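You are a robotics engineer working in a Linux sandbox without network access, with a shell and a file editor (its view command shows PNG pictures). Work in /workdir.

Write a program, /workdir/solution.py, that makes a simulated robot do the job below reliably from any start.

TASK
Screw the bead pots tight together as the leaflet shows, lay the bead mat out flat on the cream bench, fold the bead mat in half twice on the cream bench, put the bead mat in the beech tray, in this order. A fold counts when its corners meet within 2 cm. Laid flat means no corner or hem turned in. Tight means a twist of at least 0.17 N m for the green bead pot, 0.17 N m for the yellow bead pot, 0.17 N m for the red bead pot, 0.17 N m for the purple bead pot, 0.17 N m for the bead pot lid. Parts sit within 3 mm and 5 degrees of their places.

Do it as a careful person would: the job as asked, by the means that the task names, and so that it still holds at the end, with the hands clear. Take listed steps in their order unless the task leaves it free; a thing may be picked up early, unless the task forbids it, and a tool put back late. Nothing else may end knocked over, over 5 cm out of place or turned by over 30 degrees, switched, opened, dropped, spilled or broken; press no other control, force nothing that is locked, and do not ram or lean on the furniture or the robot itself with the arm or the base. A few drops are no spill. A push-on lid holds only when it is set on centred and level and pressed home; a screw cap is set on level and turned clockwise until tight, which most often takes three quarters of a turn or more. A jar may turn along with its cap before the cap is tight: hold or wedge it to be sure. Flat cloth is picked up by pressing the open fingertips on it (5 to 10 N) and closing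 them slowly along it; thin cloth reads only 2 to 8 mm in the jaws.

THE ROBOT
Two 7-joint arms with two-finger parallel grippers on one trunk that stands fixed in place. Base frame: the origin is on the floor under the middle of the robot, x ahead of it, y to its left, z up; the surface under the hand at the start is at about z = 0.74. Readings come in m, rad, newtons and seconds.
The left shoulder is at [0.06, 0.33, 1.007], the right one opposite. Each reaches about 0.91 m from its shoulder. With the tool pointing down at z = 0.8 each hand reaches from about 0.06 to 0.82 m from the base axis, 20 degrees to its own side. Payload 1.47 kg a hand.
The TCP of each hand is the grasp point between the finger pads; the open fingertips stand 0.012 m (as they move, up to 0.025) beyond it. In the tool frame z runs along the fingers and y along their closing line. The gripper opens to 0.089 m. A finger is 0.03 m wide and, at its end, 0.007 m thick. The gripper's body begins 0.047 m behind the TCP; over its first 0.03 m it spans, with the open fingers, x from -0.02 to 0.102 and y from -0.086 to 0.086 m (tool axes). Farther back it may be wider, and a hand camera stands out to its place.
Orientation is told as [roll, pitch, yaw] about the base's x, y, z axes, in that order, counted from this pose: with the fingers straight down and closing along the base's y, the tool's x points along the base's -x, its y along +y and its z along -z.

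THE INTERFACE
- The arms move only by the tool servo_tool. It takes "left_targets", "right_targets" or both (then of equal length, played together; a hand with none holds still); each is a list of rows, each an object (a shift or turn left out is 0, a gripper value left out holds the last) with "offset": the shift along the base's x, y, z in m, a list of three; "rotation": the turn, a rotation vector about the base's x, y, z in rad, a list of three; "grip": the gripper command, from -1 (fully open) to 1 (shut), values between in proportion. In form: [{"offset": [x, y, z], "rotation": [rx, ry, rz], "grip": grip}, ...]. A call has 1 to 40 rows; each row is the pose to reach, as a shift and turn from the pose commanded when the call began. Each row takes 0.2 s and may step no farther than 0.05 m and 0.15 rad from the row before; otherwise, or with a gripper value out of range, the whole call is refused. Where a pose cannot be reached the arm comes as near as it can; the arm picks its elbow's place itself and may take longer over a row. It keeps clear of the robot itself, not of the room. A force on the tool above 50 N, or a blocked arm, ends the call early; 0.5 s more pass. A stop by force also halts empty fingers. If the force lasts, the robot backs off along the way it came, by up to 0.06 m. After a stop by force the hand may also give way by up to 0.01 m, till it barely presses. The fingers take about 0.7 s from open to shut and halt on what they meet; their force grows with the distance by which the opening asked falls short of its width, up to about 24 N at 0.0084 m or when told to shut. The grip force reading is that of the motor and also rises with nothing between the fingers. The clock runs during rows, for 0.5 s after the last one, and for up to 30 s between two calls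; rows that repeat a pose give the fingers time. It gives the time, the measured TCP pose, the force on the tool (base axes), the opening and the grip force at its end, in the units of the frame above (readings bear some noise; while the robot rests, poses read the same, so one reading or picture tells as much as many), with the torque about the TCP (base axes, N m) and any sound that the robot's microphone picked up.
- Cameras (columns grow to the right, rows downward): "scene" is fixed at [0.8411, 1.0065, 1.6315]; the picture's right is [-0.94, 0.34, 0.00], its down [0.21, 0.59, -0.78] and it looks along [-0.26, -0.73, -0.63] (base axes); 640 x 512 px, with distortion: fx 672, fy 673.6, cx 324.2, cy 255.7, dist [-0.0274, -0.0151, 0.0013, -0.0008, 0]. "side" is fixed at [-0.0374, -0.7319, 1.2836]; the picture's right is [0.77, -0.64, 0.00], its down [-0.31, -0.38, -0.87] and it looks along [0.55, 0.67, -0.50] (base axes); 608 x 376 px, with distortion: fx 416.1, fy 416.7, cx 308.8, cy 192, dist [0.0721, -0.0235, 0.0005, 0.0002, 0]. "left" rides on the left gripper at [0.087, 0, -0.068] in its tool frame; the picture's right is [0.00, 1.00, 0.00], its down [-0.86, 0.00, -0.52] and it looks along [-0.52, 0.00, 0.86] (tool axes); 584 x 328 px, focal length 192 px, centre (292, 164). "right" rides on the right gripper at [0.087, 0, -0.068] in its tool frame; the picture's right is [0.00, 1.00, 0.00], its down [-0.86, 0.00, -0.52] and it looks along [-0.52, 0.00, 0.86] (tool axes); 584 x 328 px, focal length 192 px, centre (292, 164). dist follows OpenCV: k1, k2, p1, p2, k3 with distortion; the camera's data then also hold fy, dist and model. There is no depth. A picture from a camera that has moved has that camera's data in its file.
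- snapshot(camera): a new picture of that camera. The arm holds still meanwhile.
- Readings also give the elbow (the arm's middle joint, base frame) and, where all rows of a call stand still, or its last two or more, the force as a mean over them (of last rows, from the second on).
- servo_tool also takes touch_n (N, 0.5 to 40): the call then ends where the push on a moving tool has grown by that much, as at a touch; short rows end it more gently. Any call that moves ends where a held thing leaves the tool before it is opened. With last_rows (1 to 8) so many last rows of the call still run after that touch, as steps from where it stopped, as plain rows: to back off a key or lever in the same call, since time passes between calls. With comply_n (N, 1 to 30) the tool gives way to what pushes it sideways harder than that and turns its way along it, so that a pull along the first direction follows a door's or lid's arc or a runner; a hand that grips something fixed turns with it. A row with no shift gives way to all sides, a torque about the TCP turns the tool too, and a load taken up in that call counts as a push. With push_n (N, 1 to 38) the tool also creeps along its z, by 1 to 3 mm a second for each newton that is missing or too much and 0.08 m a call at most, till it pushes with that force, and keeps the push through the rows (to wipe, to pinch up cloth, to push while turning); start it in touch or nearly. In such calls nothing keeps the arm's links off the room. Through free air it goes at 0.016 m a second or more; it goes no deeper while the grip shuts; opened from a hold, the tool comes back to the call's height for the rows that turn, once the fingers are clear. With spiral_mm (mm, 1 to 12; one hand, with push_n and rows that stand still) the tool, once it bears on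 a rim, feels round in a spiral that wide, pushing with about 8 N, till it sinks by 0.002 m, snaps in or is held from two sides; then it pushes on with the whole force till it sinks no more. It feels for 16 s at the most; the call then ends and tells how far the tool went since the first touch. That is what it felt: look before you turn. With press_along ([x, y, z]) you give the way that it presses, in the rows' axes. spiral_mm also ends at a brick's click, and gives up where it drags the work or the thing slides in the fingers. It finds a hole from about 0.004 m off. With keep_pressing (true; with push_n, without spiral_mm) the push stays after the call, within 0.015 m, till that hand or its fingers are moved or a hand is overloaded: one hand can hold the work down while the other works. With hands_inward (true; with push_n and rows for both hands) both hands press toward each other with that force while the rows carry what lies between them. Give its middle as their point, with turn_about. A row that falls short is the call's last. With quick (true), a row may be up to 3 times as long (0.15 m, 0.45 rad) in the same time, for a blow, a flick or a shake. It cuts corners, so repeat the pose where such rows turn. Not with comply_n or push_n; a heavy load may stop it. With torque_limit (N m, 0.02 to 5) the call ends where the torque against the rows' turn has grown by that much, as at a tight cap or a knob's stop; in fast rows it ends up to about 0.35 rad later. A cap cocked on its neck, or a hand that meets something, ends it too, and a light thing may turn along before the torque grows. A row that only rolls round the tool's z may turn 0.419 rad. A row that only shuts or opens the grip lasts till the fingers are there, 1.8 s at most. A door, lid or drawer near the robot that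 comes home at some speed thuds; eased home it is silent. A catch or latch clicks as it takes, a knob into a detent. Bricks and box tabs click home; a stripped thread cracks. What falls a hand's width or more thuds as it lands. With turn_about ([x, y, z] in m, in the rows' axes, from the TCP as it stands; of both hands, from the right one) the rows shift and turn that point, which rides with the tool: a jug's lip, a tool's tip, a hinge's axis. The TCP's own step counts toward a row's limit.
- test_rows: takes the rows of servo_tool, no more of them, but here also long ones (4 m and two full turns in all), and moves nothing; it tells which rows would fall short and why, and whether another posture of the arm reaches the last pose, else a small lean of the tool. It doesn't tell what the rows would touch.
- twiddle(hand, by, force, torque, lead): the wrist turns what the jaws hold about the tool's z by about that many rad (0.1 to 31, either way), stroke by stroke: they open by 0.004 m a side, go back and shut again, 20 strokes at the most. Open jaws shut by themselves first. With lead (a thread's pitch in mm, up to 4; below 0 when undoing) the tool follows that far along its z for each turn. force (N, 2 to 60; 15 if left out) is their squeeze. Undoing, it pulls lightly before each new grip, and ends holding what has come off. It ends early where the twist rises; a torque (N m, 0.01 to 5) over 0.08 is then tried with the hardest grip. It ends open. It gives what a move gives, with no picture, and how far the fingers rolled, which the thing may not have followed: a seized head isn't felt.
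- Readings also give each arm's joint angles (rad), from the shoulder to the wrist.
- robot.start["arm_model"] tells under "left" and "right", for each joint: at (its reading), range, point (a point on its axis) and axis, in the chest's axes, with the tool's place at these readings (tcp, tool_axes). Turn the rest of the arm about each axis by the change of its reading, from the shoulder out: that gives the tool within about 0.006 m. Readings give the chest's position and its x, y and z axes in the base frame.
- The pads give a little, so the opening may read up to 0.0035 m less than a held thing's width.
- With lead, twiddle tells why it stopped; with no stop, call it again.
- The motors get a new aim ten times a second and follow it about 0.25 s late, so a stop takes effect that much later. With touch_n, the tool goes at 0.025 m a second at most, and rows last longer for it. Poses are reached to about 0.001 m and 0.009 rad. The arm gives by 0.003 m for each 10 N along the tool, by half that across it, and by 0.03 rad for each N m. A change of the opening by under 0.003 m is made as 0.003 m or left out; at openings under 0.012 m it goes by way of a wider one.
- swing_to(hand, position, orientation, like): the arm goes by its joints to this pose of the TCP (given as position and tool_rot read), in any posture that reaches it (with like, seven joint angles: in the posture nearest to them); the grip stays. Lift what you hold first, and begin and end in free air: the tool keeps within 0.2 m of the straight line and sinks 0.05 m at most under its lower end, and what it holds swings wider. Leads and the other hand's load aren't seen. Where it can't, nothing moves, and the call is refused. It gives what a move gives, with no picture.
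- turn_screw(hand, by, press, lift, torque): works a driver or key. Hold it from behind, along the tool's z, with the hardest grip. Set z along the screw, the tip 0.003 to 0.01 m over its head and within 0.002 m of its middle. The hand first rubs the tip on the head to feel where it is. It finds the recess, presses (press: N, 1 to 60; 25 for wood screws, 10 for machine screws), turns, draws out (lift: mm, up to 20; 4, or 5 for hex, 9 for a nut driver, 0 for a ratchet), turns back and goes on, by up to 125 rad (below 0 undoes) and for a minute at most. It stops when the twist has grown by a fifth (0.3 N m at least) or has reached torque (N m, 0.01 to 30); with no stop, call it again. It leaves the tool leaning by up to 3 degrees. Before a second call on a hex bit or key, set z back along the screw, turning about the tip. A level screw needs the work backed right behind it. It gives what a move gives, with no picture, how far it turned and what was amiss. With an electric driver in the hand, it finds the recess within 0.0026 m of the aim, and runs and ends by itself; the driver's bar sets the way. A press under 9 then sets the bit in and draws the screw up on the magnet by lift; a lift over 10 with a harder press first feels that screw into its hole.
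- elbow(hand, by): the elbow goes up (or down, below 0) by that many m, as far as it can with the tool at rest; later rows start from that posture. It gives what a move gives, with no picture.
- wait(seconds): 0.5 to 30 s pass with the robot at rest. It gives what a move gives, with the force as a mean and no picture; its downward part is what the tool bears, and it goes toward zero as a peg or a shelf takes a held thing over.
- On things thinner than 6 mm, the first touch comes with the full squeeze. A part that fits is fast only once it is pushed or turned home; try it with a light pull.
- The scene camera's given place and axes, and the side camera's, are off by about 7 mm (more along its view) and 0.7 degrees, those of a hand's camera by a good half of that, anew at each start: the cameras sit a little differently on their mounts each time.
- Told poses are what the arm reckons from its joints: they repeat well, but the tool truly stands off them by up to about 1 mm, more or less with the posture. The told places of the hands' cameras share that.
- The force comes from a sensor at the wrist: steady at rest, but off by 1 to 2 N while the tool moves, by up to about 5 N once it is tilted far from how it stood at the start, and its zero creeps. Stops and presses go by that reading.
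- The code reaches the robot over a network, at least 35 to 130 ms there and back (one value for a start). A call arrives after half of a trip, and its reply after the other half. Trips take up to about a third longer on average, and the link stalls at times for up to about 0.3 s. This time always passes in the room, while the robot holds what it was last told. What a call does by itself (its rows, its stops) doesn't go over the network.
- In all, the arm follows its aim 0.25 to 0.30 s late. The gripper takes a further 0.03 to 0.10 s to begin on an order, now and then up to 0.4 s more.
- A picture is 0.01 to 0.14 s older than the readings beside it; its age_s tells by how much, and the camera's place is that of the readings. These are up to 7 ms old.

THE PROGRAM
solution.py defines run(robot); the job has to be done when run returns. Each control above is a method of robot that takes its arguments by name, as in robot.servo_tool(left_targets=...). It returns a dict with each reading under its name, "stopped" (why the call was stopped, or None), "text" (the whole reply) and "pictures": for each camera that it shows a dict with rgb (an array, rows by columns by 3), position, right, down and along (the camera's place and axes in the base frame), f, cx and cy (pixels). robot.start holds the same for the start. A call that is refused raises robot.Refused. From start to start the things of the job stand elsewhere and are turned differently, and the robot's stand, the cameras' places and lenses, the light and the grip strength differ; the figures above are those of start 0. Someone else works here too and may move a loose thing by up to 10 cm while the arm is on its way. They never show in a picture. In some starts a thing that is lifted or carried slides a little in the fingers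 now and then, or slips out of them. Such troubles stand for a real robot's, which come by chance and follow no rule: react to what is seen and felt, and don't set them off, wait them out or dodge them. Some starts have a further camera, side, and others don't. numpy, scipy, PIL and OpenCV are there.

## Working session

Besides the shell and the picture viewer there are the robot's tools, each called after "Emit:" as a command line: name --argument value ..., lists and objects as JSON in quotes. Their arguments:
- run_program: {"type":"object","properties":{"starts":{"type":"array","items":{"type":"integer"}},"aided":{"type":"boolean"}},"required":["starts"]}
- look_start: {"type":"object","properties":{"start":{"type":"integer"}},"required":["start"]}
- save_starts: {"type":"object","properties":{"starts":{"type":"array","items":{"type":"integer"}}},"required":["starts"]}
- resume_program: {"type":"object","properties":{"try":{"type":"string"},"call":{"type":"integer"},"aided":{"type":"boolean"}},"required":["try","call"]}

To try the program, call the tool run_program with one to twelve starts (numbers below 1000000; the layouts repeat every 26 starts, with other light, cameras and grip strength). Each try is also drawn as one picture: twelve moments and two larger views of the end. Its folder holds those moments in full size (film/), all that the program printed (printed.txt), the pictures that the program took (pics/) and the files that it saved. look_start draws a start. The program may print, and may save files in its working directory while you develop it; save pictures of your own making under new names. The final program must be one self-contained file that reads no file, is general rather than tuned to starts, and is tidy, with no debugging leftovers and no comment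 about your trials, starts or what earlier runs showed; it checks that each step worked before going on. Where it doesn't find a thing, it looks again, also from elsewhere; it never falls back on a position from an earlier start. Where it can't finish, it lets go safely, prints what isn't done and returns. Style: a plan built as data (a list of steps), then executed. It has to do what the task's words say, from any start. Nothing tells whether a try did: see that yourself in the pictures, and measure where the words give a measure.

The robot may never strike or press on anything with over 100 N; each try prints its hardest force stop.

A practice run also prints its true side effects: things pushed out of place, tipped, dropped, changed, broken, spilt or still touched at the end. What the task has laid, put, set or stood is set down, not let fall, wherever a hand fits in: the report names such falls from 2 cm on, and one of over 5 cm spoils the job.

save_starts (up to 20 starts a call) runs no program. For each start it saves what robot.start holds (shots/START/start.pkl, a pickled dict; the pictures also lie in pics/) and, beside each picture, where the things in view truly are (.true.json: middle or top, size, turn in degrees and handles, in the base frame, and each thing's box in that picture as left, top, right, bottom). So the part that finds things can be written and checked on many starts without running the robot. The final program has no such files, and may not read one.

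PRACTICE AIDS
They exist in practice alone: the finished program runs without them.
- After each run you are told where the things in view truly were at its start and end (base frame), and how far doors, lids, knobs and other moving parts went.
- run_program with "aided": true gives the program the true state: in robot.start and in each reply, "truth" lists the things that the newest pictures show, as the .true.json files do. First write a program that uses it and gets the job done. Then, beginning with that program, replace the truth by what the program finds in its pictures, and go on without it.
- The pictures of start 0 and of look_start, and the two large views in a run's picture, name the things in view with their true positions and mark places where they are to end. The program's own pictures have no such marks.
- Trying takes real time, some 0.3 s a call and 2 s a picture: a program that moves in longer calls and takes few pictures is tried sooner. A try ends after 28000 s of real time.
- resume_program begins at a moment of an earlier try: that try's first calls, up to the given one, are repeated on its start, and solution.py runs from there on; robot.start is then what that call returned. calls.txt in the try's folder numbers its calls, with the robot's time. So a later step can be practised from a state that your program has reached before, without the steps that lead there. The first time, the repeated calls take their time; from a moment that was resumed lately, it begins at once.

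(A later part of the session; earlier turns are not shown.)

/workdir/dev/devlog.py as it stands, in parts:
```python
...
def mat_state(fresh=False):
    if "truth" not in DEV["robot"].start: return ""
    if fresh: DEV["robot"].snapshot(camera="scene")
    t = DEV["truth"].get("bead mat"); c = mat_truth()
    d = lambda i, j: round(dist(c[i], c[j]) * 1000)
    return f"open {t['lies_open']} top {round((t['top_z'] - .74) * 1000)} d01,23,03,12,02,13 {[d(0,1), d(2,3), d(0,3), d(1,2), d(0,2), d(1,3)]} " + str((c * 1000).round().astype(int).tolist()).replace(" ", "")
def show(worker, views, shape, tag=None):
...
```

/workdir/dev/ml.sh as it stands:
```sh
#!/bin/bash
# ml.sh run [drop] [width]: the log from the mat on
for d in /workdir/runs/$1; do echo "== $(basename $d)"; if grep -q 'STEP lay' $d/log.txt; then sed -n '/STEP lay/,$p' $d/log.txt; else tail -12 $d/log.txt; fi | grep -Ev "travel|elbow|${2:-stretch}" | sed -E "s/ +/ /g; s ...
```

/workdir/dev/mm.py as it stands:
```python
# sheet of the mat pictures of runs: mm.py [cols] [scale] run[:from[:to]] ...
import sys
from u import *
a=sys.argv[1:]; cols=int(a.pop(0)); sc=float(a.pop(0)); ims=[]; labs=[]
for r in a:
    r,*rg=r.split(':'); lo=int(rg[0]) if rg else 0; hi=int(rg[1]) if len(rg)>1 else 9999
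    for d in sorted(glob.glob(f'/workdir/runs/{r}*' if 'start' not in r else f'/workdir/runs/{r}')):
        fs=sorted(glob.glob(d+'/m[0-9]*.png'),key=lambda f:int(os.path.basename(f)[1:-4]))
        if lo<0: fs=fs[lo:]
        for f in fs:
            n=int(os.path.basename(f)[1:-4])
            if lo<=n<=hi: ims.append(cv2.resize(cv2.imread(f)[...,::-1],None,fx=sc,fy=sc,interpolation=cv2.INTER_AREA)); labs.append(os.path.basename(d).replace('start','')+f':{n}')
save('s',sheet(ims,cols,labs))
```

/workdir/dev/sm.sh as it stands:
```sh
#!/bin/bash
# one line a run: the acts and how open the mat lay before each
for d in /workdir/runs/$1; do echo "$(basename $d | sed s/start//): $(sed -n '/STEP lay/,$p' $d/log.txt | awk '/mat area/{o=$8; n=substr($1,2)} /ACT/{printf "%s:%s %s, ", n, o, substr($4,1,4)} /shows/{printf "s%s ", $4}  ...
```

Emit:
run_program --starts '[1,3,5,6,7,8,9,10,11,13,18,21]' --aided true

```text
start 1: the program ran to its end; ended at 546 s after 263 calls; force stops 2, the hardest at 50 N; side effects: none; picture: runs/051_start1/film.png
truly, at the start (base frame, m): blue bead pot middle [0.68, 0.045, 0.756], turned 33.0 degrees; green bead pot middle [0.55, -0.114, 0.756], turned 75.0 degrees; yellow bead pot middle [0.698, -0.042, 0.756], turned 26.0 degrees; red bead pot middle [0.708, -0.189, 0.756], turned -26.0 degrees; purple bead pot middle [0.742, -0.351, 0.756], turned -1.0 degrees; bead pot lid middle [0.685, 0.227, 0.747], turned 114.0 degrees; bead mat middle [0.5, 0.12, 0.758], its own corners [[0.559, 0.247, 0.741], [0.541, 0.131, 0.741], [0.497, 0.084, 0.777], [0.529, 0.149, 0.784]], 28% lying open; cream bench top [0.687, -0.14, 0.74], turned -90.0 degrees; beech tray top [0.556, -0.384, 0.745], turned -85.0 degrees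; beech tray middle [0.556, -0.384, 0.752], turned -85.0 degrees
truly, at the end (base frame, m): blue bead pot middle [0.719, 0.435, 0.756], turned 62.0 degrees; green bead pot middle [0.596, -0.713, 0.756], turned 62.0 degrees; yellow bead pot middle [0.534, -0.714, 0.756], turned 27.0 degrees; red bead pot middle [0.631, -0.664, 0.756], turned -28.0 degrees; purple bead pot middle [0.47, -0.715, 0.756], turned 46.0 degrees; bead pot lid middle [0.658, 0.438, 0.747], turned 115.0 degrees; bead mat middle [0.551, 0.025, 0.742], its own corners [[0.434, 0.187, 0.741], [0.424, -0.127, 0.741], [0.66, -0.148, 0.747], [0.68, 0.197, 0.741]], 90% lying open; cream bench top [0.687, -0.14, 0.74], turned -90.0 degrees; beech tray top [0.556, -0.384, 0.745], turned -85.0 degrees; beech tray middle [0.556, -0.384, 0.752], turned -85.0 degrees; bead pot leaflet middle [0.881, -0.14, 0.873], turned -90.0 degrees
<run_path>.Trouble: the bead mat would not lie flat

start 3: the program ran to its end; ended at 421 s after 218 calls; force stops 3, the hardest at 50 N; side effects: none; picture: runs/051_start3/film.png
truly, at the start (base frame, m): blue bead pot middle [0.586, -0.075, 0.756], turned -98.0 degrees; green bead pot middle [0.694, -0.182, 0.756], turned -168.0 degrees; yellow bead pot middle [0.716, -0.08, 0.756], turned 20.0 degrees; red bead pot middle [0.596, -0.255, 0.756], turned -42.0 degrees; purple bead pot middle [0.69, -0.378, 0.756], turned -164.0 degrees; bead pot lid middle [0.71, 0.155, 0.747], turned -143.0 degrees; bead mat middle [0.479, 0.052, 0.755], its own corners [[0.543, 0.172, 0.741], [0.522, 0.071, 0.741], [0.475, 0.009, 0.767], [0.555, 0.026, 0.741]], 28% lying open; cream bench top [0.687, -0.19, 0.74], turned -90.0 degrees; beech tray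 top [0.642, -0.579, 0.745], turned -73.0 degrees
truly, at the end (base frame, m): blue bead pot middle [0.73, 0.387, 0.756], turned -116.0 degrees; green bead pot middle [0.44, -0.766, 0.756], turned -171.0 degrees; yellow bead pot middle [0.521, -0.706, 0.756], turned -27.0 degrees; red bead pot middle [0.563, -0.766, 0.756], turned -117.0 degrees; purple bead pot middle [0.503, -0.767, 0.756], turned -165.0 degrees; bead pot lid middle [0.657, 0.387, 0.747], turned -138.0 degrees; bead mat middle [0.638, -0.016, 0.742], its own corners [[0.51, 0.161, 0.743], [0.506, -0.161, 0.741], [0.754, -0.204, 0.743], [0.762, 0.144, 0.741]], 90% lying open; cream bench top [0.687, -0.19, 0.74], turned -90.0 degrees; beech tray top [0.646, -0.58, 0.745], turned -72.0 degrees; bead pot leaflet middle [0.881, -0.19, 0.873], turned -90.0 degrees; beech tray middle [0.646, -0.58, 0.752], turned -72.0 degrees
<run_path>.Trouble: the bead mat would not lie flat

start 5: the program ran to its end; ended at 469 s after 249 calls; force stops 0; side effects: none; picture: runs/051_start5/film.png
truly, at the start (base frame, m): blue bead pot middle [0.638, 0.153, 0.756], turned -109.0 degrees; green bead pot middle [0.578, -0.086, 0.756], turned -146.0 degrees; yellow bead pot middle [0.689, 0.062, 0.756], turned -84.0 degrees; red bead pot middle [0.68, -0.05, 0.756], turned 56.0 degrees; purple bead pot middle [0.627, -0.207, 0.756], turned 16.0 degrees; bead pot lid middle [0.676, 0.235, 0.747], turned -96.0 degrees; bead mat middle [0.501, 0.263, 0.758], its own corners [[0.486, 0.387, 0.765], [0.543, 0.294, 0.741], [0.506, 0.221, 0.778], [0.516, 0.294, 0.783]], 24% lying open; cream bench top [0.687, -0.04, 0.74], turned -90.0 degrees; beech tray top [0.54, -0.404, 0.745], turned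 -82.0 degrees; beech tray middle [0.54, -0.404, 0.752], turned -82.0 degrees
truly, at the end (base frame, m): blue bead pot middle [0.684, 0.54, 0.756], turned -76.0 degrees; green bead pot middle [0.665, -0.611, 0.756], turned -134.0 degrees; yellow bead pot middle [0.565, 0.539, 0.756], turned -84.0 degrees; red bead pot middle [0.539, -0.612, 0.756], turned 57.0 degrees; purple bead pot middle [0.607, -0.614, 0.756], turned 12.0 degrees; bead pot lid middle [0.624, 0.541, 0.747], turned -97.0 degrees; bead mat middle [0.638, 0.034, 0.742], its own corners [[0.525, 0.2, 0.741], [0.49, -0.122, 0.744], [0.742, -0.14, 0.746], [0.776, 0.201, 0.741]], 91% lying open; cream bench top [0.687, -0.04, 0.74], turned -90.0 degrees; beech tray top [0.54, -0.404, 0.745], turned -82.0 degrees; beech tray middle [0.54, -0.404, 0.752], turned -82.0 degrees; bead pot leaflet middle [0.864, -0.073, 0.873], turned -95.0 degrees
<run_path>.Trouble: the bead mat would not lie flat

start 6: the program ran to its end; ended at 413 s after 217 calls; force stops 1, the hardest at 50 N; side effects: none; picture: runs/051_start6/film.png
truly, at the start (base frame, m): blue bead pot middle [0.617, 0.024, 0.756], turned -98.0 degrees; green bead pot middle [0.53, -0.075, 0.756], turned -45.0 degrees; yellow bead pot middle [0.623, 0.273, 0.756], turned -58.0 degrees; red bead pot middle [0.6, 0.109, 0.756], turned -76.0 degrees; purple bead pot middle [0.619, -0.123, 0.756], turned -105.0 degrees; bead pot lid middle [0.51, 0.072, 0.747], turned -37.0 degrees; bead mat middle [0.411, 0.301, 0.756], its own corners [[0.393, 0.424, 0.759], [0.455, 0.324, 0.745], [0.415, 0.253, 0.768], [0.493, 0.348, 0.741]], 28% lying open; cream bench top [0.587, -0.04, 0.74], turned -90.0 degrees; beech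 tray top [0.518, -0.37, 0.745], turned -101.0 degrees; bead pot leaflet middle [0.781, -0.04, 0.873], turned -90.0 degrees; beech tray middle [0.518, -0.37, 0.752], turned -101.0 degrees
truly, at the end (base frame, m): blue bead pot middle [0.574, 0.541, 0.756], turned -135.0 degrees; green bead pot middle [0.658, -0.615, 0.756], turned -79.0 degrees; yellow bead pot middle [0.706, 0.476, 0.756], turned -63.0 degrees; red bead pot middle [0.638, 0.536, 0.756], turned -80.0 degrees; purple bead pot middle [0.595, -0.619, 0.756], turned -155.0 degrees; bead pot lid middle [0.691, 0.535, 0.747], turned -17.0 degrees; bead mat middle [0.517, 0.018, 0.742], its own corners [[0.411, 0.188, 0.748], [0.366, -0.137, 0.742], [0.62, -0.16, 0.742], [0.651, 0.183, 0.755]], 91% lying open; cream bench top [0.587, -0.04, 0.74], turned -90.0 degrees; beech tray top [0.518, -0.37, 0.745], turned -101.0 degrees; bead pot leaflet middle [0.781, -0.04, 0.873], turned -90.0 degrees; beech tray middle [0.518, -0.37, 0.752], turned -101.0 degrees
<run_path>.Trouble: the bead mat would not lie flat

start 7: the program ran to its end; ended at 451 s after 237 calls; force stops 0; side effects: none; picture: runs/051_start7/film.png
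truly, at the start (base frame, m): blue bead pot middle [0.53, -0.156, 0.756], turned -96.0 degrees; green bead pot middle [0.562, -0.325, 0.756], turned -161.0 degrees; yellow bead pot middle [0.413, -0.141, 0.756], turned -90.0 degrees; red bead pot middle [0.503, 0.036, 0.756], turned 82.0 degrees; purple bead pot middle [0.409, -0.246, 0.756], turned -166.0 degrees; bead pot lid middle [0.516, 0.122, 0.747], turned 47.0 degrees; bead mat middle [0.337, 0.106, 0.757], its own corners [[0.37, 0.243, 0.743], [0.377, 0.114, 0.741], [0.332, 0.056, 0.763], [0.417, 0.148, 0.741]], 30% lying open; cream bench top [0.537, -0.19, 0.74], turned -90.0 degrees; beech tray top [0.437, -0.53, 0.745], turned -95.0 degrees; bead pot leaflet middle [0.728, -0.174, 0.873], turned -89.0 degrees
truly, at the end (base frame, m): blue bead pot middle [0.602, -0.711, 0.756], turned -98.0 degrees; green bead pot middle [0.438, -0.762, 0.756], turned -122.0 degrees; yellow bead pot middle [0.506, -0.768, 0.756], turned -141.0 degrees; red bead pot middle [0.727, 0.387, 0.756], turned 117.0 degrees; purple bead pot middle [0.565, -0.764, 0.756], turned -153.0 degrees; bead pot lid middle [0.659, 0.391, 0.747], turned 48.0 degrees; bead mat middle [0.419, 0.01, 0.742], its own corners [[0.284, 0.183, 0.741], [0.299, -0.149, 0.741], [0.545, -0.171, 0.747], [0.536, 0.175, 0.741]], 91% lying open; cream bench top [0.537, -0.19, 0.74], turned -90.0 degrees; beech tray top [0.437, -0.53, 0.745], turned -95.0 degrees; bead pot leaflet middle [0.732, -0.176, 0.873], turned -90.0 degrees; beech tray middle [0.437, -0.53, 0.752], turned -95.0 degrees
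<run_path>.Trouble: the bead mat would not lie flat

start 8: the program ran to its end; ended at 810 s after 406 calls; force stops 2, the hardest at 72 N; side effects: none; picture: runs/051_start8/film.png
truly, at the start (base frame, m): blue bead pot middle [0.589, -0.109, 0.756], turned -90.0 degrees; green bead pot middle [0.447, 0.023, 0.756], turned 141.0 degrees; yellow bead pot middle [0.595, 0.112, 0.756], turned 94.0 degrees; red bead pot middle [0.685, 0.299, 0.756], turned -110.0 degrees; purple bead pot middle [0.6, -0.199, 0.756], turned 6.0 degrees; bead pot lid middle [0.547, -0.022, 0.747], turned 167.0 degrees; bead mat middle [0.498, 0.227, 0.758], its own corners [[0.525, 0.357, 0.741], [0.528, 0.238, 0.754], [0.513, 0.171, 0.786], [0.573, 0.285, 0.741]], 29% lying open; cream bench top [0.587, -0.04, 0.74], turned -90.0 degrees; beech tray top [0.439, -0.409, 0.745], turned -82.0 degrees; beech tray middle [0.439, -0.409, 0.752], turned -82.0 degrees; bead pot leaflet middle [0.781, -0.04, 0.873], turned -90.0 degrees
truly, at the end (base frame, m): blue bead pot middle [0.537, -0.617, 0.762], turned -88.0 degrees; green bead pot middle [0.662, -0.617, 0.756], turned 45.0 degrees; yellow bead pot middle [0.697, 0.538, 0.756], turned 63.0 degrees; red bead pot middle [0.63, 0.538, 0.756], turned -101.0 degrees; purple bead pot middle [0.681, -0.561, 0.756], turned 4.0 degrees; bead pot lid middle [0.581, -0.619, 0.747], turned 174.0 degrees; bead mat middle [0.55, -0.03, 0.742], its own corners [[0.412, -0.178, 0.741], [0.437, 0.154, 0.741], [0.687, 0.121, 0.741], [0.652, -0.221, 0.741]], 91% lying open; cream bench top [0.587, -0.04, 0.74], turned -90.0 degrees; beech tray top [0.439, -0.409, 0.745], turned -82.0 degrees; bead pot leaflet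 middle [0.794, -0.035, 0.873], turned -93.0 degrees; beech tray middle [0.439, -0.409, 0.752], turned -82.0 degrees
<run_path>.Trouble: the bead mat would not lie flat

start 9: the program ran to its end; ended at 685 s after 333 calls; force stops 2, the hardest at 50 N; side effects: none; picture: runs/051_start9/film.png
truly, at the start (base frame, m): blue bead pot middle [0.425, -0.175, 0.756], turned 50.0 degrees; green bead pot middle [0.513, -0.192, 0.756], turned 8.0 degrees; yellow bead pot middle [0.471, -0.054, 0.756], turned -159.0 degrees; red bead pot middle [0.667, 0.096, 0.756], turned 70.0 degrees; purple bead pot middle [0.432, -0.358, 0.756], turned -14.0 degrees; bead pot lid middle [0.515, 0.062, 0.747], turned -54.0 degrees; bead mat middle [0.379, 0.092, 0.76], its own corners [[0.369, 0.213, 0.755], [0.418, 0.101, 0.753], [0.361, 0.038, 0.789], [0.462, 0.129, 0.741]], 25% lying open; cream bench top [0.537, -0.19, 0.74], turned -90.0 degrees; beech tray top [0.432, -0.57, 0.745], turned -99.0 degrees; beech tray middle [0.432, -0.57, 0.752], turned -99.0 degrees; bead pot leaflet middle [0.721, -0.222, 0.873], turned -92.0 degrees
truly, at the end (base frame, m): blue bead pot middle [0.56, -0.771, 0.756], turned 25.0 degrees; green bead pot middle [0.439, -0.774, 0.756], turned 2.0 degrees; yellow bead pot middle [0.596, -0.719, 0.756], turned -154.0 degrees; red bead pot middle [0.721, 0.379, 0.756], turned 110.0 degrees; purple bead pot middle [0.499, -0.771, 0.756], turned -13.0 degrees; bead pot lid middle [0.378, -0.778, 0.747], turned 13.0 degrees; bead mat middle [0.447, -0.014, 0.743], its own corners [[0.366, -0.21, 0.748], [0.298, 0.138, 0.743], [0.547, 0.175, 0.742], [0.556, -0.156, 0.765]], 90% lying open; cream bench top [0.537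, -0.19, 0.74], turned -90.0 degrees; beech tray top [0.432, -0.57, 0.745], turned -99.0 degrees; bead pot leaflet middle [0.721, -0.222, 0.873], turned -92.0 degrees; beech tray middle [0.432, -0.57, 0.752], turned -99.0 degrees
<run_path>.Trouble: the bead mat would not lie flat

start 10: the program ran to its end; ended at 647 s after 320 calls; force stops 1, the hardest at 50 N; side effects: bm mat on the floor; picture: runs/051_start10/film.png
truly, at the start (base frame, m): blue bead pot middle [0.644, -0.106, 0.756], turned -37.0 degrees; green bead pot middle [0.678, -0.223, 0.756], turned 81.0 degrees; yellow bead pot middle [0.686, 0.257, 0.756], turned 150.0 degrees; red bead pot middle [0.647, 0.007, 0.756], turned 18.0 degrees; purple bead pot middle [0.516, -0.186, 0.756], turned 60.0 degrees; bead pot lid middle [0.564, 0.093, 0.747], turned -89.0 degrees; bead mat middle [0.418, 0.153, 0.76], its own corners [[0.392, 0.271, 0.764], [0.462, 0.17, 0.745], [0.427, 0.089, 0.791], [0.422, 0.212, 0.769]], 23% lying open; cream bench top [0.637, -0.09, 0.74], turned -90.0 degrees; beech tray top [0.614, -0.438, 0.745], turned -84.0 degrees
truly, at the end (base frame, m): blue bead pot middle [0.58, -0.67, 0.756], turned -30.0 degrees; green bead pot middle [0.51, -0.665, 0.756], turned -8.0 degrees; yellow bead pot middle [0.58, 0.485, 0.756], turned 146.0 degrees; red bead pot middle [0.661, -0.61, 0.755], turned 101.0 degrees; purple bead pot middle [0.632, -0.665, 0.756], turned 66.0 degrees; bead pot lid middle [0.702, 0.484, 0.747], turned -131.0 degrees; bead mat middle [0.298, 0.367, 0.018], its own corners [[0.296, 0.339, 0.004], [0.218, 0.233, 0.001], [0.313, 0.224, 0.001], [0.361, 0.435, 0.001]], 34% lying open; cream bench top [0.637, -0.09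, 0.74], turned -90.0 degrees; beech tray top [0.614, -0.438, 0.745], turned -84.0 degrees; bead pot leaflet middle [0.828, -0.077, 0.873], turned -92.0 degrees
<run_path>.Trouble: the bead mat would not lie flat

start 11: the program ran to its end; ended at 393 s after 202 calls; force stops 3, the hardest at 50 N; side effects: none; picture: runs/051_start11/film.png
truly, at the start (base frame, m): blue bead pot middle [0.634, -0.041, 0.756], turned 82.0 degrees; green bead pot middle [0.413, -0.046, 0.756], turned -60.0 degrees; yellow bead pot middle [0.555, 0.132, 0.756], turned -67.0 degrees; red bead pot middle [0.584, 0.042, 0.756], turned 88.0 degrees; purple bead pot middle [0.526, -0.113, 0.756], turned 71.0 degrees; bead pot lid middle [0.619, 0.237, 0.747], turned -8.0 degrees; bead mat middle [0.47, 0.307, 0.758], its own corners [[0.419, 0.42, 0.754], [0.502, 0.33, 0.75], [0.48, 0.265, 0.771], [0.494, 0.382, 0.741]], 26% lying open; cream bench top [0.587, -0.04, 0.74], turned -90.0 degrees; beech tray top [0.48, -0.381, 0.745], turned -86.0 degrees; beech tray middle [0.48, -0.381, 0.752], turned -86.0 degrees; bead pot leaflet middle [0.781, -0.04, 0.873], turned -90.0 degrees
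truly, at the end (base frame, m): blue bead pot middle [0.529, -0.632, 0.756], turned 9.0 degrees; green bead pot middle [0.653, -0.631, 0.756], turned -45.0 degrees; yellow bead pot middle [0.699, 0.52, 0.756], turned -43.0 degrees; red bead pot middle [0.627, 0.519, 0.756], turned 97.0 degrees; purple bead pot middle [0.59, -0.633, 0.756], turned 70.0 degrees; bead pot lid middle [0.578, 0.524, 0.747], turned -56.0 degrees; bead mat middle [0.535, 0.051, 0.743], its own corners [[0.428, 0.223, 0.746], [0.386, -0.1, 0.741], [0.639, -0.127, 0.741], [0.669, 0.217, 0.741]], 89% lying open; cream bench top [0.587, -0.04, 0.74], turned -90.0 degrees; beech tray top [0.48, -0.381, 0.745], turned -86.0 degrees; beech tray middle [0.48, -0.381, 0.752], turned -86.0 degrees; bead pot leaflet middle [0.781, -0.04, 0.873], turned -90.0 degrees
<run_path>.Trouble: the bead mat would not lie flat

start 13: the program ran to its end; ended at 462 s after 253 calls; force stops 1, the hardest at 50 N; side effects: none; picture: runs/051_start13/film.png
truly, at the start (base frame, m): blue bead pot middle [0.735, -0.088, 0.756], turned 75.0 degrees; green bead pot middle [0.569, -0.136, 0.756], turned -124.0 degrees; yellow bead pot middle [0.681, 0.145, 0.756], turned -92.0 degrees; red bead pot middle [0.738, -0.28, 0.756], turned 175.0 degrees; purple bead pot middle [0.599, -0.248, 0.756], turned 120.0 degrees; bead pot lid middle [0.646, 0.037, 0.747], turned 33.0 degrees; bead mat middle [0.51, 0.161, 0.758], its own corners [[0.494, 0.287, 0.765], [0.547, 0.178, 0.745], [0.504, 0.123, 0.776], [0.55, 0.215, 0.762]], 25% lying open; cream bench top [0.687, -0.14, 0.74], turned -90.0 degrees; beech tray top [0.617, -0.514, 0.745], turned -94.0 degrees
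truly, at the end (base frame, m): blue bead pot middle [0.627, -0.676, 0.756], turned -12.0 degrees; green bead pot middle [0.596, -0.725, 0.756], turned -100.0 degrees; yellow bead pot middle [0.715, 0.426, 0.756], turned -58.0 degrees; red bead pot middle [0.467, -0.728, 0.756], turned 110.0 degrees; purple bead pot middle [0.535, -0.73, 0.756], turned 116.0 degrees; bead pot lid middle [0.677, 0.309, 0.746], turned -88.0 degrees; bead mat middle [0.602, 0.056, 0.742], its own corners [[0.474, 0.199, 0.741], [0.464, -0.103, 0.741], [0.716, -0.113, 0.741], [0.689, 0.2, 0.741]], 88% lying open; cream bench top [0.687, -0.14, 0.74], turned -90.0 degrees; beech tray top [0.617, -0.514, 0.745], turned -94.0 degrees; bead pot leaflet middle [0.881, -0.14, 0.873], turned -90.0 degrees; beech tray middle [0.617, -0.514, 0.752], turned -94.0 degrees
<run_path>.Trouble: the bead mat would not lie flat

start 18: the program ran to its end; ended at 754 s after 371 calls; force stops 0; side effects: none; picture: runs/051_start18/film.png
truly, at the start (base frame, m): blue bead pot middle [0.523, 0.714, 0.756], turned -55.0 degrees; green bead pot middle [0.495, 0.56, 0.756], turned -172.0 degrees; yellow bead pot middle [0.574, 0.608, 0.756], turned 93.0 degrees; red bead pot middle [0.413, 0.455, 0.756], turned 64.0 degrees; purple bead pot middle [0.568, 0.361, 0.756], turned 25.0 degrees; bead pot lid middle [0.609, 0.702, 0.747], turned 17.0 degrees; bead mat middle [0.363, 0.722, 0.757], its own corners [[0.408, 0.85, 0.773], [0.404, 0.735, 0.741], [0.35, 0.687, 0.772], [0.43, 0.74, 0.741]], 28% lying open; cream bench top [0.537, 0.41, 0.74], turned -90.0 degrees; beech tray top [0.479, 0.02, 0.745], turned -109.0 degrees; beech tray middle [0.479, 0.02, 0.752],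 turned -109.0 degrees; bead pot leaflet middle [0.731, 0.41, 0.873], turned -90.0 degrees
truly, at the end (base frame, m): blue bead pot middle [0.395, 0.9, 0.756], turned -90.0 degrees; green bead pot middle [0.34, 0.93, 0.756], turned -169.0 degrees; yellow bead pot middle [0.499, 0.824, 0.756], turned 109.0 degrees; red bead pot middle [0.281, 0.957, 0.756], turned 47.0 degrees; purple bead pot middle [0.449, 0.865, 0.756], turned 70.0 degrees; bead pot lid middle [0.291, 0.894, 0.747], turned 15.0 degrees; bead mat middle [0.332, 0.403, 0.746], its own corners [[0.256, 0.205, 0.741], [0.415, 0.475, 0.741], [0.265, 0.553, 0.741], [0.48, 0.321, 0.741]], 54% lying open; cream bench top [0.537, 0.41, 0.74], turned -90.0 degrees; beech tray top [0.479, 0.02, 0.745], turned -109.0 degrees; beech tray middle [0.479, 0.02, 0.752], turned -109.0 degrees
<run_path>.Trouble: the bead mat would not lie flat

start 21: the program ran to its end; ended at 51 s after 32 calls; force stops 0; side effects: none; picture: runs/051_start21/film.png
truly, at the start (base frame, m): blue bead pot middle [0.663, 0.072, 0.756], turned -95.0 degrees; green bead pot middle [0.473, -0.177, 0.756], turned 129.0 degrees; yellow bead pot middle [0.538, -0.016, 0.756], turned -122.0 degrees; red bead pot middle [0.535, -0.095, 0.756], turned -175.0 degrees; purple bead pot middle [0.445, -0.268, 0.756], turned -125.0 degrees; bead pot lid middle [0.572, 0.185, 0.747], turned 130.0 degrees; bead mat middle [0.347, 0.117, 0.758], its own corners [[0.339, 0.246, 0.761], [0.391, 0.145, 0.741], [0.361, 0.063, 0.775], [0.383, 0.177, 0.741]], 26% lying open; cream bench top [0.537, -0.19, 0.74], turned -90.0 degrees; beech tray top [0.519, -0.578, 0.745], turned -86.0 degrees; bead pot leaflet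 middle [0.727, -0.205, 0.873], turned -89.0 degrees
truly, at the end (base frame, m): blue bead pot middle [0.663, 0.072, 0.756], turned -95.0 degrees; green bead pot middle [0.473, -0.177, 0.756], turned 129.0 degrees; yellow bead pot middle [0.538, -0.016, 0.756], turned -122.0 degrees; red bead pot middle [0.535, -0.095, 0.756], turned -175.0 degrees; purple bead pot middle [0.445, -0.268, 0.756], turned -125.0 degrees; bead pot lid middle [0.572, 0.185, 0.747], turned 130.0 degrees; bead mat middle [0.347, 0.117, 0.758], its own corners [[0.339, 0.246, 0.761], [0.391, 0.145, 0.741], [0.361, 0.063, 0.775], [0.383, 0.177, 0.741]], 26% lying open; cream bench top [0.537, -0.19, 0.74], turned -90.0 degrees; beech tray top [0.519, -0.578, 0.745], turned -86.0 degrees; bead pot leaflet middle [0.727, -0.205, 0.873], turned -89.0 degrees
<run_path>.Trouble: the blue bead pot is nowhere to be seen
```

```bash
cd /workdir/dev; ./sm.sh '051*'
```

```text
051_1: r 65:0.28 diag, [0.34] 99:0.33 hem, [0.25] 123:0.52 diag, [0.37] s0.15 s0.205 154:0.57 hem, [0.25] 185:0.84 hem, [0.28] 210:0.96 smoo, 220:0.88 smoo, 230:0.86 hem, [0.26] 256:0.91 smoo, <    raise Trouble("the bead mat would no> <<run_path>.Trouble: the bead mat would n> end 0.91 546s]
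051_10: 69:0.23 diag, [0.31] 102:0.32 hem, r [0.30] 134:0.53 hem, [0.24] s0.147 s0.27 157:0.6 hem, [0.26] 184:0.58 diag, r [0.34] 217:0.48 hem, [0.25] 242:0.73 hem, r r <! servo_tool stopped in row 2 (right han> <! servo_tool stopped in row 11 (right ha> <setback> r <! servo_tool stopped in row 1 (left hand> r 267:0.23 diag, r [0.25] 303:0.59 diag, r <setback> <    raise Trouble("the bead mat would no> <<run_path>.Trouble: the bead mat would n> end 0.19 647s]
051_11: 55:0.26 diag, [0.38] s0.17 s0.15 89:0.47 hem, [0.27] 122:0.9 smoo, 132:0.82 smoo, 142:0.88 smoo, 152:0.83 hem, [0.27] 175:0.95 smoo, 185:0.89 smoo, 195:0.85 smoo, <    raise Trouble("the bead mat would no> <<run_path>.Trouble: the bead mat would n> end 0.85 393s]
051_13: 76:0.25 diag, [0.37] s0.203 s0.108 109:0.55 hem, [0.29] 142:0.98 smoo, 152:0.88 hem, [0.28] 177:0.96 smoo, 187:0.89 hem, [0.25] 213:0.94 smoo, 223:0.86 hem, [0.22] 246:0.93 smoo, <    raise Trouble("the bead mat would no> <<run_path>.Trouble: the bead mat would n> end 0.93 462s]
051_18: 70:0.28 diag, r r r r r [0.38] slip 116:0.36 diag, r [0.37] 155:0.3 hem, r slip <setback> 171:0.29 diag, r r r [0.38] 212:0.4 diag, r r r r r [0.38] 259:0.31 diag, [0.36] slip <setback> s0.136 s0.572 291:0.56 hem, [0.25] 323:0.68 hem, [0.23] s0.289 s0.242 346:0.74 hem, [0.29] <    raise Trouble("the bead mat would no> <<run_path>.Trouble: the bead mat would n> end 0.74 754s]
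051_21: <    raise Trouble(f"the {part.name} is n> <<run_path>.Trouble: the blue bead pot is> end  51s]
051_3: 63:0.28 diag, [0.38] s0.43 s0.145 109:0.61 hem, [0.27] 139:0.98 smoo, 149:0.92 smoo, 159:0.89 smoo, 169:0.9 hem, [0.26] 191:0.97 smoo, 201:0.89 smoo, 211:0.91 smoo, <    raise Trouble("the bead mat would no> <<run_path>.Trouble: the bead mat would n> end 0.91 421s]
051_5: 61:0.24 diag, [0.37] 93:0.49 hem, [0.29] 126:0.83 hem, [0.26] 148:0.88 hem, [0.28] 172:0.96 smoo, 182:0.84 hem, [0.25] 206:0.97 smoo, 216:0.92 smoo, 242:0.86 smoo, <    raise Trouble("the bead mat would no> <<run_path>.Trouble: the bead mat would n> end 0.86 469s]
051_6: 56:0.28 diag, [0.34] s0.352 s0.094 89:0.51 hem, [0.27] r 131:0.96 smoo, r 142:0.92 smoo, 152:0.88 smoo, 162:0.91 hem, r [0.29] 190:0.93 smoo, 200:0.91 smoo, 210:0.86 smoo, <    raise Trouble("the bead mat would no> <<run_path>.Trouble: the bead mat would n> end 0.86 412s]
051_7: 65:0.3 diag, [0.34] s0.569 s0.158 98:0.5 hem, [0.25] 130:0.85 hem, [0.26] 158:0.84 smoo, 168:0.8 smoo, 178:0.81 smoo, 188:0.8 hem, [0.29] 220:0.97 smoo, 230:0.93 smoo, <    raise Trouble("the bead mat would no> <<run_path>.Trouble: the bead mat would n> end 0.93 451s]
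051_8: 65:0.29 diag, [0.35] s0.279 s0.181 97:0.56 hem, [0.26] 123:0.98 FLAT 142:GAP8 162:GAP29 tray-0.012 178:GAP40 <setback the corners of the fold do not m> 181:0.26 diag, [0.15] <! servo_tool stopped in row 6 (right han> 212:0.33 hem, [0.19] 239:0.36 diag, [0.37] 281:0.62 hem, [0.28] 306:0.89 smoo, 316:0.81 hem, [0.29] 347:0.9 smoo, 373:0.91 smoo, 399:0.9 smoo, <    raise Trouble("the bead mat would no> <<run_path>.Trouble: the bead mat would n> end 0.9 810s]
051_9: 60:0.25 diag, [0.22] 90:0.33 hem, [0.30] 120:0.51 hem, [0.28] 148:0.55 diag, r [0.33] s0.157 s0.124 183:0.53 hem, [0.28] 213:0.49 diag, [0.32] s1.069 s0.424 248:0.46 hem, [0.27] s0.568 s3.567 280:0.59 hem, [0.28] 311:0.72 hem, [0.26] <    raise Trouble("the bead mat would no> <<run_path>.Trouble: the bead mat would n> end 0.72 684s]
```

```bash
cd /workdir/dev; rm -f ../view/s.png; python3 mm.py 6 0.62 051_start13:142:187 051_start3:139:159 051_start6:131:152 051_start11:122:132; for r in 13 3 6 11; do grep -E "flat\?|mat area" ../runs/051_start$r/log.txt | sed -n '5,8p' | sed -E 's/d01,23,03,12,02,13 //; s/ +/ /g; s/, /,/g' | cut -c1-140; done
```

```text
[109 219s] flat? 0.533 [ 44. 6. -61. 214.] 17 False
[142 270s] mat area 0.976 True open 0.98 top 17 [353,329,197,252,433,379] [[387,150,12],[410,-202,1],[661,-185,4],[583,135,1]]
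[142 270s] flat? 0.976 [ 5. 6. 3. 38.] 28 False
[152 291s] mat area 0.891 True open 0.88 top 17 [316,320,196,251,401,375] [[416,170,12],[411,-146,1],[662,-146,4],[612,170,1]]
[109 216s] flat? 0.596 [ 15. 4. -66. 225.] 42 False
[139 268s] mat area 0.994 True open 0.98 top 8 [347,353,253,256,435,431] [[397,160,1],[411,-187,1],[667,-181,1],[650,172,1]]
[139 268s] flat? 0.994 [10. 2. 8. 4.] 6 True
[149 288s] mat area 0.937 True open 0.92 top 8 [330,348,250,254,404,440] [[433,187,1],[417,-143,1],[671,-140,1],[682,208,1]]
[89 178s] flat? 0.499 [ 60. 19. -13. 198.] 22 False
[131 251s] mat area 0.963 True open 0.96 top 24 [348,346,222,250,434,405] [[314,161,13],[310,-187,3],[560,-196,2],[535,149,22]]
[131 251s] flat? 0.963 [ 6. 4. 6. 22.] 19 True
[142 273s] mat area 0.941 True open 0.92 top 16 [328,349,245,252,408,431] [[341,192,10],[316,-135,2],[568,-147,2],[586,201,16]]
[89 185s] flat? 0.464 [ 44. -1. -71. 238.] 32 False
[122 238s] mat area 0.901 True open 0.9 top 32 [341,349,237,216,406,419] [[299,162,1],[300,-179,1],[516,-181,1],[536,167,1]]
[122 238s] flat? 0.901 [18. 24. 16. 20.] 21 False
[132 259s] mat area 0.825 True open 0.82 top 19 [307,348,237,250,438,376] [[299,155,2],[301,-152,1],[545,-207,1],[536,141,1]]
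```

View /workdir/view/s.png

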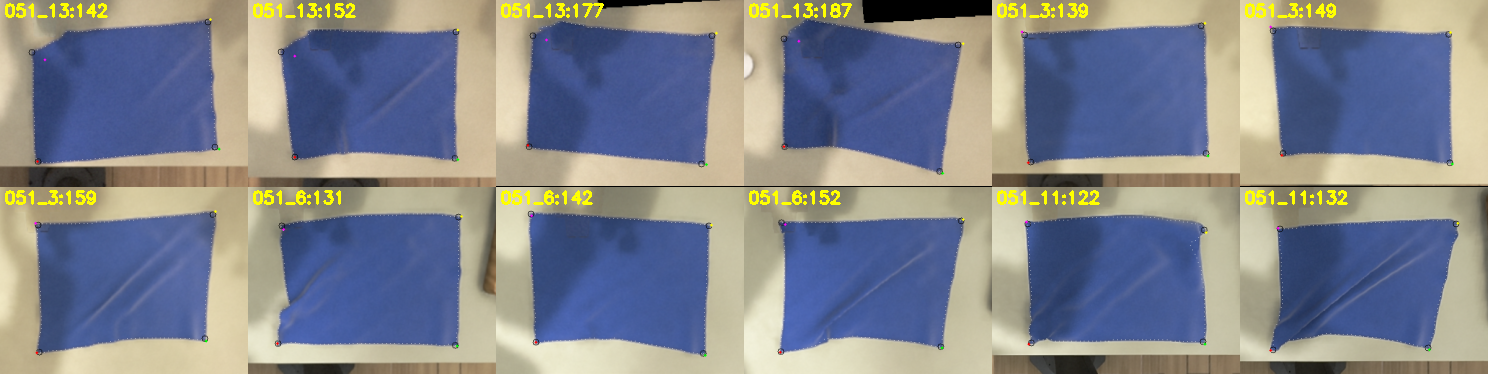

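```bash
cd /workdir/dev; ./ml.sh 051_start13 'flat\?|pinched|hems|ACT|shows' 175 | sed -n '3,15p' | sed -E 's/\[[-0-9.,]*\] [0-9]+ open/open/'; echo; ./ml.sh 051_start10 'flat\?|hems|shows' 170 | sed -n '/^242/,/^275/p' | cut -c1-170 | head -16; grep -B1 -A1 "!.*stopped" ../runs/051_start8/log.txt | cut -c1-200; grep -v elbow ../runs/051_start21/log.txt | grep -E "survey|search" | cut -c1-120
```

```text
71 STEP lay the out flat
76 mat area 0.236 True open 0.25 top 46 [123,104,91,76,165,41] [[494,287,25],[547,178,5],[504,123,36],[550,215,22]]
83 hung open 0.11 top 456 [260,183,163,102,336,138] [[517,-120,432],[501,-177,179],[573,-198,110],[582,-165,290]]
85 laid open 0.52 top 45 [265,266,153,152,413,125] [[520,399,39],[513,137,2],[548,-11,1],[554,255,1]]
88 mat area 0.561 True open 0.52 top 46 [264,266,152,152,412,125] [[520,398,40],[513,137,2],[548,-11,1],[554,255,1]]
99 span 0.3713 open 0.18 top 273 [328,347,206,242,437,156] [[483,223,268],[477,-42,74],[484,-213,245],[528,102,107]]
101 laid open 0.45 top 45 [325,338,154,242,437,176] [[609,224,40],[432,-46,1],[608,-212,16],[511,111,3]]
109 mat area 0.533 True open 0.55 top 23 [337,325,173,247,420,170] [[639,216,12],[421,-41,1],[608,-203,4],[506,106,3]]
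131 span 0.293 open 0.18 top 261 [294,349,236,189,412,344] [[659,145,246],[651,-148,227],[704,-220,61],[643,120,12]]
133 laid open 0.91 top 21 [310,332,170,247,413,346] [[414,146,7],[410,-164,1],[656,-189,4],[584,135,1]]
142 mat area 0.976 True open 0.98 top 17 [353,329,197,252,433,379] [[387,150,12],[410,-202,1],[661,-185,4],[583,135,1]]
152 mat area 0.891 True open 0.88 top 17 [316,320,196,251,401,375] [[416,170,12],[411,-146,1],[662,-146,4],[612,170,1]]
167 span 0.279 open 0.27 top 258 [339,273,135,198,363,321] [[437,194,123],[455,-137,52],[503,-142,244],[502,130,223]]

242 mat area 0.727 True open 0.73 top 29 [185,331,251,237,418,176] [[605,-178,1],[475,-47,2],[354,156,13],[354,-175,2]]
242 ACT hem
244 ! servo_tool None [left hand out of reach,approached as far as the arm can: row 14 (row 14: the arm would meet the other arm; short by 0.013 m and 0.07 rad)]
245 ! servo_tool None [left hand out of reach,approached as far as the arm can: row 2 (row 2: the arm would meet the other arm; short by 0.019 m and 0.0 rad)]
247 pinched {left: (0.0,0.2136),right: (0.0,0.069)}
248 ! servo_tool stopped in row 2 (right hand): the arm was blocked; the commanded pose is now the measured one []
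253 pinched {left: (0.0032,0.0316),right: (0.0036,0.0307)}
254 ! servo_tool stopped in row 11 (right hand): the arm was blocked; the commanded pose is now the measured one []
254 setback
255 ! servo_tool None [left hand out of reach,approached as far as the arm can: row 1 (row 1: the arm would meet the other arm; short by 0.024 m and 0.0 rad)]
257 ! servo_tool stopped in row 1 (left hand): the arm was blocked (arm near the other arm); the commanded pose is now the measured one []
258 ! servo_tool None [right hand out of reach,approached as far as the arm can: row 3 (row 3: the arm would meet the other arm; short by 0.025 m and 0.0 rad)]
267 mat area 0.215 True open 0.23 top 78 [104,208,34,128,224,97] [[589,-105,1],[493,-71,21],[367,-76,2],[568,-131,7]]
267 ACT diagonal
273 pinched {left: (0.0032,0.0327)}
274 ! servo_tool None [left hand out of reach,approached as far as the arm can: row 18 (row 18: the arm is stretched; short by 0.004 m and 0.122 rad)]
[28 54s]    travel end [ 0.1981 -0.1869  1.2288] [ 0.904  0.564 -0.393  1.772  0.272  0.857 -1.066]
[31 62s]   ! servo_tool stopped in row 18 (right hand): the force on the tool passed its limit at 50 N (the readings are from after the stop); the commanded pose is now the measured one []
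[33 64s] travel right [([0.589, -0.109, 0.821], np.float64(-1.6))]
--
[207 452s] travel left [([0.48, 0.13, 0.99], 0.0)]
[208 453s]   ! servo_tool stopped in row 6 (right hand): the force on the tool passed its limit at 72 N (the readings are from after the stop) (hand on the other arm); the commanded pose is now the me
[208 453s]    travel end [0.2069 0.3281 1.2661] [-0.232  0.374  0.752  1.915 -0.253  1.072 -1.18 ]
[11 10s] survey blue bead pot [0.652 0.095] 0.4192 ('err', [-11.0, 23.0])
[11 10s] survey green bead pot [ 0.472 -0.166] 0.8042 ('err', [-1.0, 11.0])
[11 10s] survey yellow bead pot [ 0.538 -0.013] 0.8295 ('err', [0.0, 3.0])
[11 10s] survey red bead pot [ 0.535 -0.088] 0.8815 ('err', [0.0, 7.0])
[11 10s] survey purple bead pot [ 0.445 -0.259] 0.8402 ('err', [0.0, 9.0])
[11 10s] survey bead pot lid [0.568 0.188] 0.9993 ('err', [-4.0, 3.0])
[17 25s] search blue bead pot [0.34  0.188] 0.3501
[20 32s] search blue bead pot [0.34  0.188] 0.3109
[22 36s] search blue bead pot [0.34  0.188] 0.3109
[25 40s] search blue bead pot [0.34  0.188] 0.3109
[28 46s] search blue bead pot [0.34  0.188] 0.3109
[30 51s] search blue bead pot [0.34  0.188] 0.3109
    w = Worker(robot); survey(w); clear_pots(w); note("STEP lay"); return w
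  File "solution.py", line 1087, in survey
    worker.search(part)
  File "solution.py", line 1036, in search
```

```bash
cd /workdir/dev; ./ml.sh 051_start10 'flat\?|hems|shows' 150 | tail -9 | cut -c1-150; echo; grep -E "^\[(19[5-9]|20[0-9]|21[0-2]) " ../runs/051_start8/log.txt | grep -v "travel end" | sed -E 's/np.float64//g; s/ +/ /g; s/d01,23,03,12,02,13.*//' | cut -c1-170; sed -n '1,135p' src/30_find.py; ls ../runs/051_start21/pics | tr '\n' ' '
```

```text
 ~~~~^^^^^^^^^^^^^^
 File "solution.py",line 2108,in MAIN
 note("STEP",step.words); step.action(w,*step.arguments)
 ~~~~~~~~~~~^^^^^^^^^^^^^^^^^^^^
 File "solution.py",line 1867,in lay_flat
 raise Trouble("the would not lie flat")
<run_path>.Trouble: the would not lie flat

320 END B[580,-670,16]/0 top[0,0]/0 cpu 20.818

[198 432s] pinched {'right': (0.0023, 0.0369)}
[202 439s] span 0.1483 [11.2] 1 open 0.16 top 255 
[204 445s] laid open 0.28 top 41 
[207 452s] travel left [([0.48, 0.13, 0.99], 0.0)]
[208 453s] ! servo_tool stopped in row 6 (right hand): the force on the tool passed its limit at 72 N (the readings are from after the stop) (hand on the other arm); the 
[208 453s] travel right [([0.493, -0.034, 0.864], (-1.3)), ([0.48, -0.13, 0.864], 0.0), ([0.48, -0.13, 0.99], 0.0), ([0.48, -0.13, 0.99], 0.0), ([0.48, -0.13, 0.99], 0.0)
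[212 461s] mat area 0.328 True open 0.33 top 36 
[212 461s] flat? 0.328 [106. 165. 141. 185.] 65 False
[212 461s] hems [(1.97, [49.0, 9.0], [35.0, -11.0])]
[212 461s] ACT hem
[212 461s] travel right [([0.376, -0.096, 0.838], -0.4)]
# ---------------------------------------------------------------- finding things

@dataclass(frozen=True)
class Box:
    """A rectangle on the bench plane; the first of its sizes runs along its yaw."""
    centre: np.ndarray
    size: np.ndarray
    yaw: float = 0.0

    def local(self, xy):
        return (np.asarray(xy)[..., :2] - self.centre) @ np.array([toward(self.yaw), toward(self.yaw + math.pi / 2)]).T

    def outside(self, xy):
        """The distance from the rim, below zero within."""
        over = np.abs(self.local(xy)) - self.size / 2
        return np.linalg.norm(np.maximum(over, 0), axis=-1) + np.minimum(over.max(-1), 0)

    def place(self, local):
        return self.centre + np.asarray(local) @ np.array([toward(self.yaw), toward(self.yaw + math.pi / 2)])

    @property
    def corners(self):
        return self.place(np.array([(1, 1), (-1, 1), (-1, -1), (1, -1)]) * self.size / 2)

    @property
    def low(self):
        return self.centre - self.size / 2

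    @property
    def high(self):
        return self.centre + self.size / 2


def fused(views, grid, image, height=0.0):
    """The mean over the views of image(view) on the grid, and how many views see each cell."""
    points = above(grid.points, height)
    seen = [view.sample(view.clear, points) for view in views]
    total = sum(view.sample(image(view), points) * weight for view, weight in zip(views, seen))
    return total / np.maximum(sum(seen), 1e-3), sum(seen)


def fit_box(grid, evidence, size, yaws, depth=np.inf):
    """The rectangle with most evidence just inside its rim and least just outside, judged up to a depth."""
    offsets = Grid.around((0, 0), math.ceil((np.linalg.norm(size) / 2 + 0.05) / grid.cell) * grid.cell
                          + grid.cell / 4, grid.cell).points + grid.cell / 4
    best = None, -np.inf
    for yaw in yaws:
        box = Box(np.zeros(2), size, yaw)
        rim, judged = box.outside(offsets), box.local(offsets)[..., 0] + size[0] / 2 < depth
        kernel = (np.clip(-rim / grid.cell, -1, 1) * (np.abs(rim) < 0.04) * judged).astype(np.float32)
        centre, score = grid.best(cv2.filter2D(evidence.astype(np.float32), -1, kernel / np.abs(kernel).sum(),
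                                               borderType=cv2.BORDER_CONSTANT))
        if score > best[1]:
            best = Box(centre, size, float(yaw)), score
    return best


def find_bench(views):
    grid = Grid((0.05, -1.25), (1.15, 1.35), 0.005)
    share, seen = fused(views, grid, View.bare_bench)
    bench, score = fit_box(grid, (2 * share - 1) * np.minimum(seen, 1), BENCH_SIZE, [0.0])
    return bench if score > 0.25 else None


def find_leaflet(views, bench):
    grid = Grid(bench.low + (0.25, 0.0), bench.high + (0.05, 0.0), 0.004)
    paper, seen = fused(views, grid, lambda view: (1 - view.bare_bench()) * (np.abs(view.smooth_chroma(2.5)) < 0.24))
    evidence = (2 * paper - 1) * np.minimum(seen, 1) * (bench.outside(grid.points) < -0.02)
    leaflet, score = fit_box(grid, evidence, np.array([LEAFLET_DEPTH, LEAFLET_WIDTH]),
                             np.radians(np.arange(-4, 5, 1.0)), depth=0.08)
    return leaflet if score > 0.25 else None


def leaflet_corners(leaflet):
    """The corners of the wedge that the leaning leaflet takes up."""
    grown = replace(leaflet, size=leaflet.size + 0.012).corners
    return np.concatenate([above(grown, 0.0), above(grown[[0, 3]] - 0.03 * toward(leaflet.yaw), LEAFLET_HEIGHT)])


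def can_corners(xy, height):
    rim = xy + POT_RADIUS * np.array([toward(angle) for angle in np.arange(8) * math.tau / 8])
    return np.concatenate([above(rim, 0.0), above(rim, height)])


def find_tray(views, bench):
    grid = Grid(bench.low, bench.high, 0.004)
    share, seen = fused(views, grid, lambda view: view.tint(TRAY_HUE, 0.3), TRAY_HEIGHT * 0.7)
    evidence = (2 * share - 1) * np.minimum(seen, 1) * (bench.outside(grid.points) < -0.01)
    tray, score = fit_box(grid, evidence, TRAY_SIZE, np.radians(np.arange(-90, 90, 2)))
    return tray if score > 0.4 else None


def mat_share(view):
    return view.tint(MAT_HUE, 0.5)


def levels(stack, foot=0.0):
    """The parts of a stack with the heights of their feet, the topmost first."""
    return [(part, foot + POT_PITCH * level) for level, part in enumerate(stack)][::-1]


def top_response(view, part, grid, foot):
    """How much each cell looks like the middle of a part's top, and whether the view shows the cell."""
    points = above(grid.points, foot + min(part.height, 0.02))
    seen = view.sample(view.clear, points)

    def contrast(image, weight, inner, outer):
        values = view.sample(image, points) * weight
        middle, ring = (grid.ring_mean(values, *span) / np.maximum(grid.ring_mean(weight, *span), 0.05)
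                        for span in ((0, 0.018), (inner, outer)))
        return middle, ring

    if part is LID:
        bluer, lighter, pale = view.whiteness()
        pale = view.sample(pale, points)
        gains = [np.subtract(*contrast(image, pale, 0.032, 0.042)) for image in (bluer, lighter + 0.3 * bluer)]
        response = np.clip(np.minimum(*gains), 0, 1) * grid.ring_mean(pale, 0, 0.02) ** 2
    else:
        middle, ring = contrast(view.tint(part.hue, part.strength), seen, 0.042, 0.052)
        response = middle - ring
        if part is BLUE:
            beads = grid.ring_mean(view.sample(view.dots(), above(grid.points, foot + BEAD_HEIGHT)), 0, 0.015)
            beads = np.clip((beads - 0.008) / 0.02, 0, 1)
            response = (middle - (1 - 0.7 * beads) * ring) * (0.55 + 0.45 * beads)
    nearness = (0.35 / np.linalg.norm(points - view.origin, axis=-1)) ** 2
    return response, np.clip(5 * grid.ring_mean(seen, 0, 0.025) - 4, 0, 1) * nearness


def wall_response(view, part, grid, foot):
    """How much the wall of a pot inside a tower would show that pot's colour, for a tower on each cell."""
    facing = view.origin[:2] - grid.points
    wall = grid.points + POT_RADIUS * facing / np.linalg.norm(facing, axis=-1, keepdims=True)
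    tint = cv2.GaussianBlur(view.tint(part.hue, 0.3 * part.strength) * view.clear, (0, 0), 1.0)
    return np.clip(1.6 * grid.ring_mean(view.sample(tint, above(wall, foot + 0.006)), 0, 0.008), 0, 1)

000_left.json 000_left.png 000_right.json 000_right.png 000_scene.json 000_scene.png 000_side.json 000_side.png 002_left.json 002_left.png 003_right.json 003_right.png 007_left.json 007_left.png 008_right.json 008_right.png 010_left.json 010_left.png 011_right.json 011_right.png 020_left.json 020_left.png 024_right.json 024_right.png 027_right.json 027_right.png 030_left.json 030_left.png 034_right.json 034_right.png 037_right.json 037_right.png 038_left.json 038_left.png 039_right.json 039_right.png 
```

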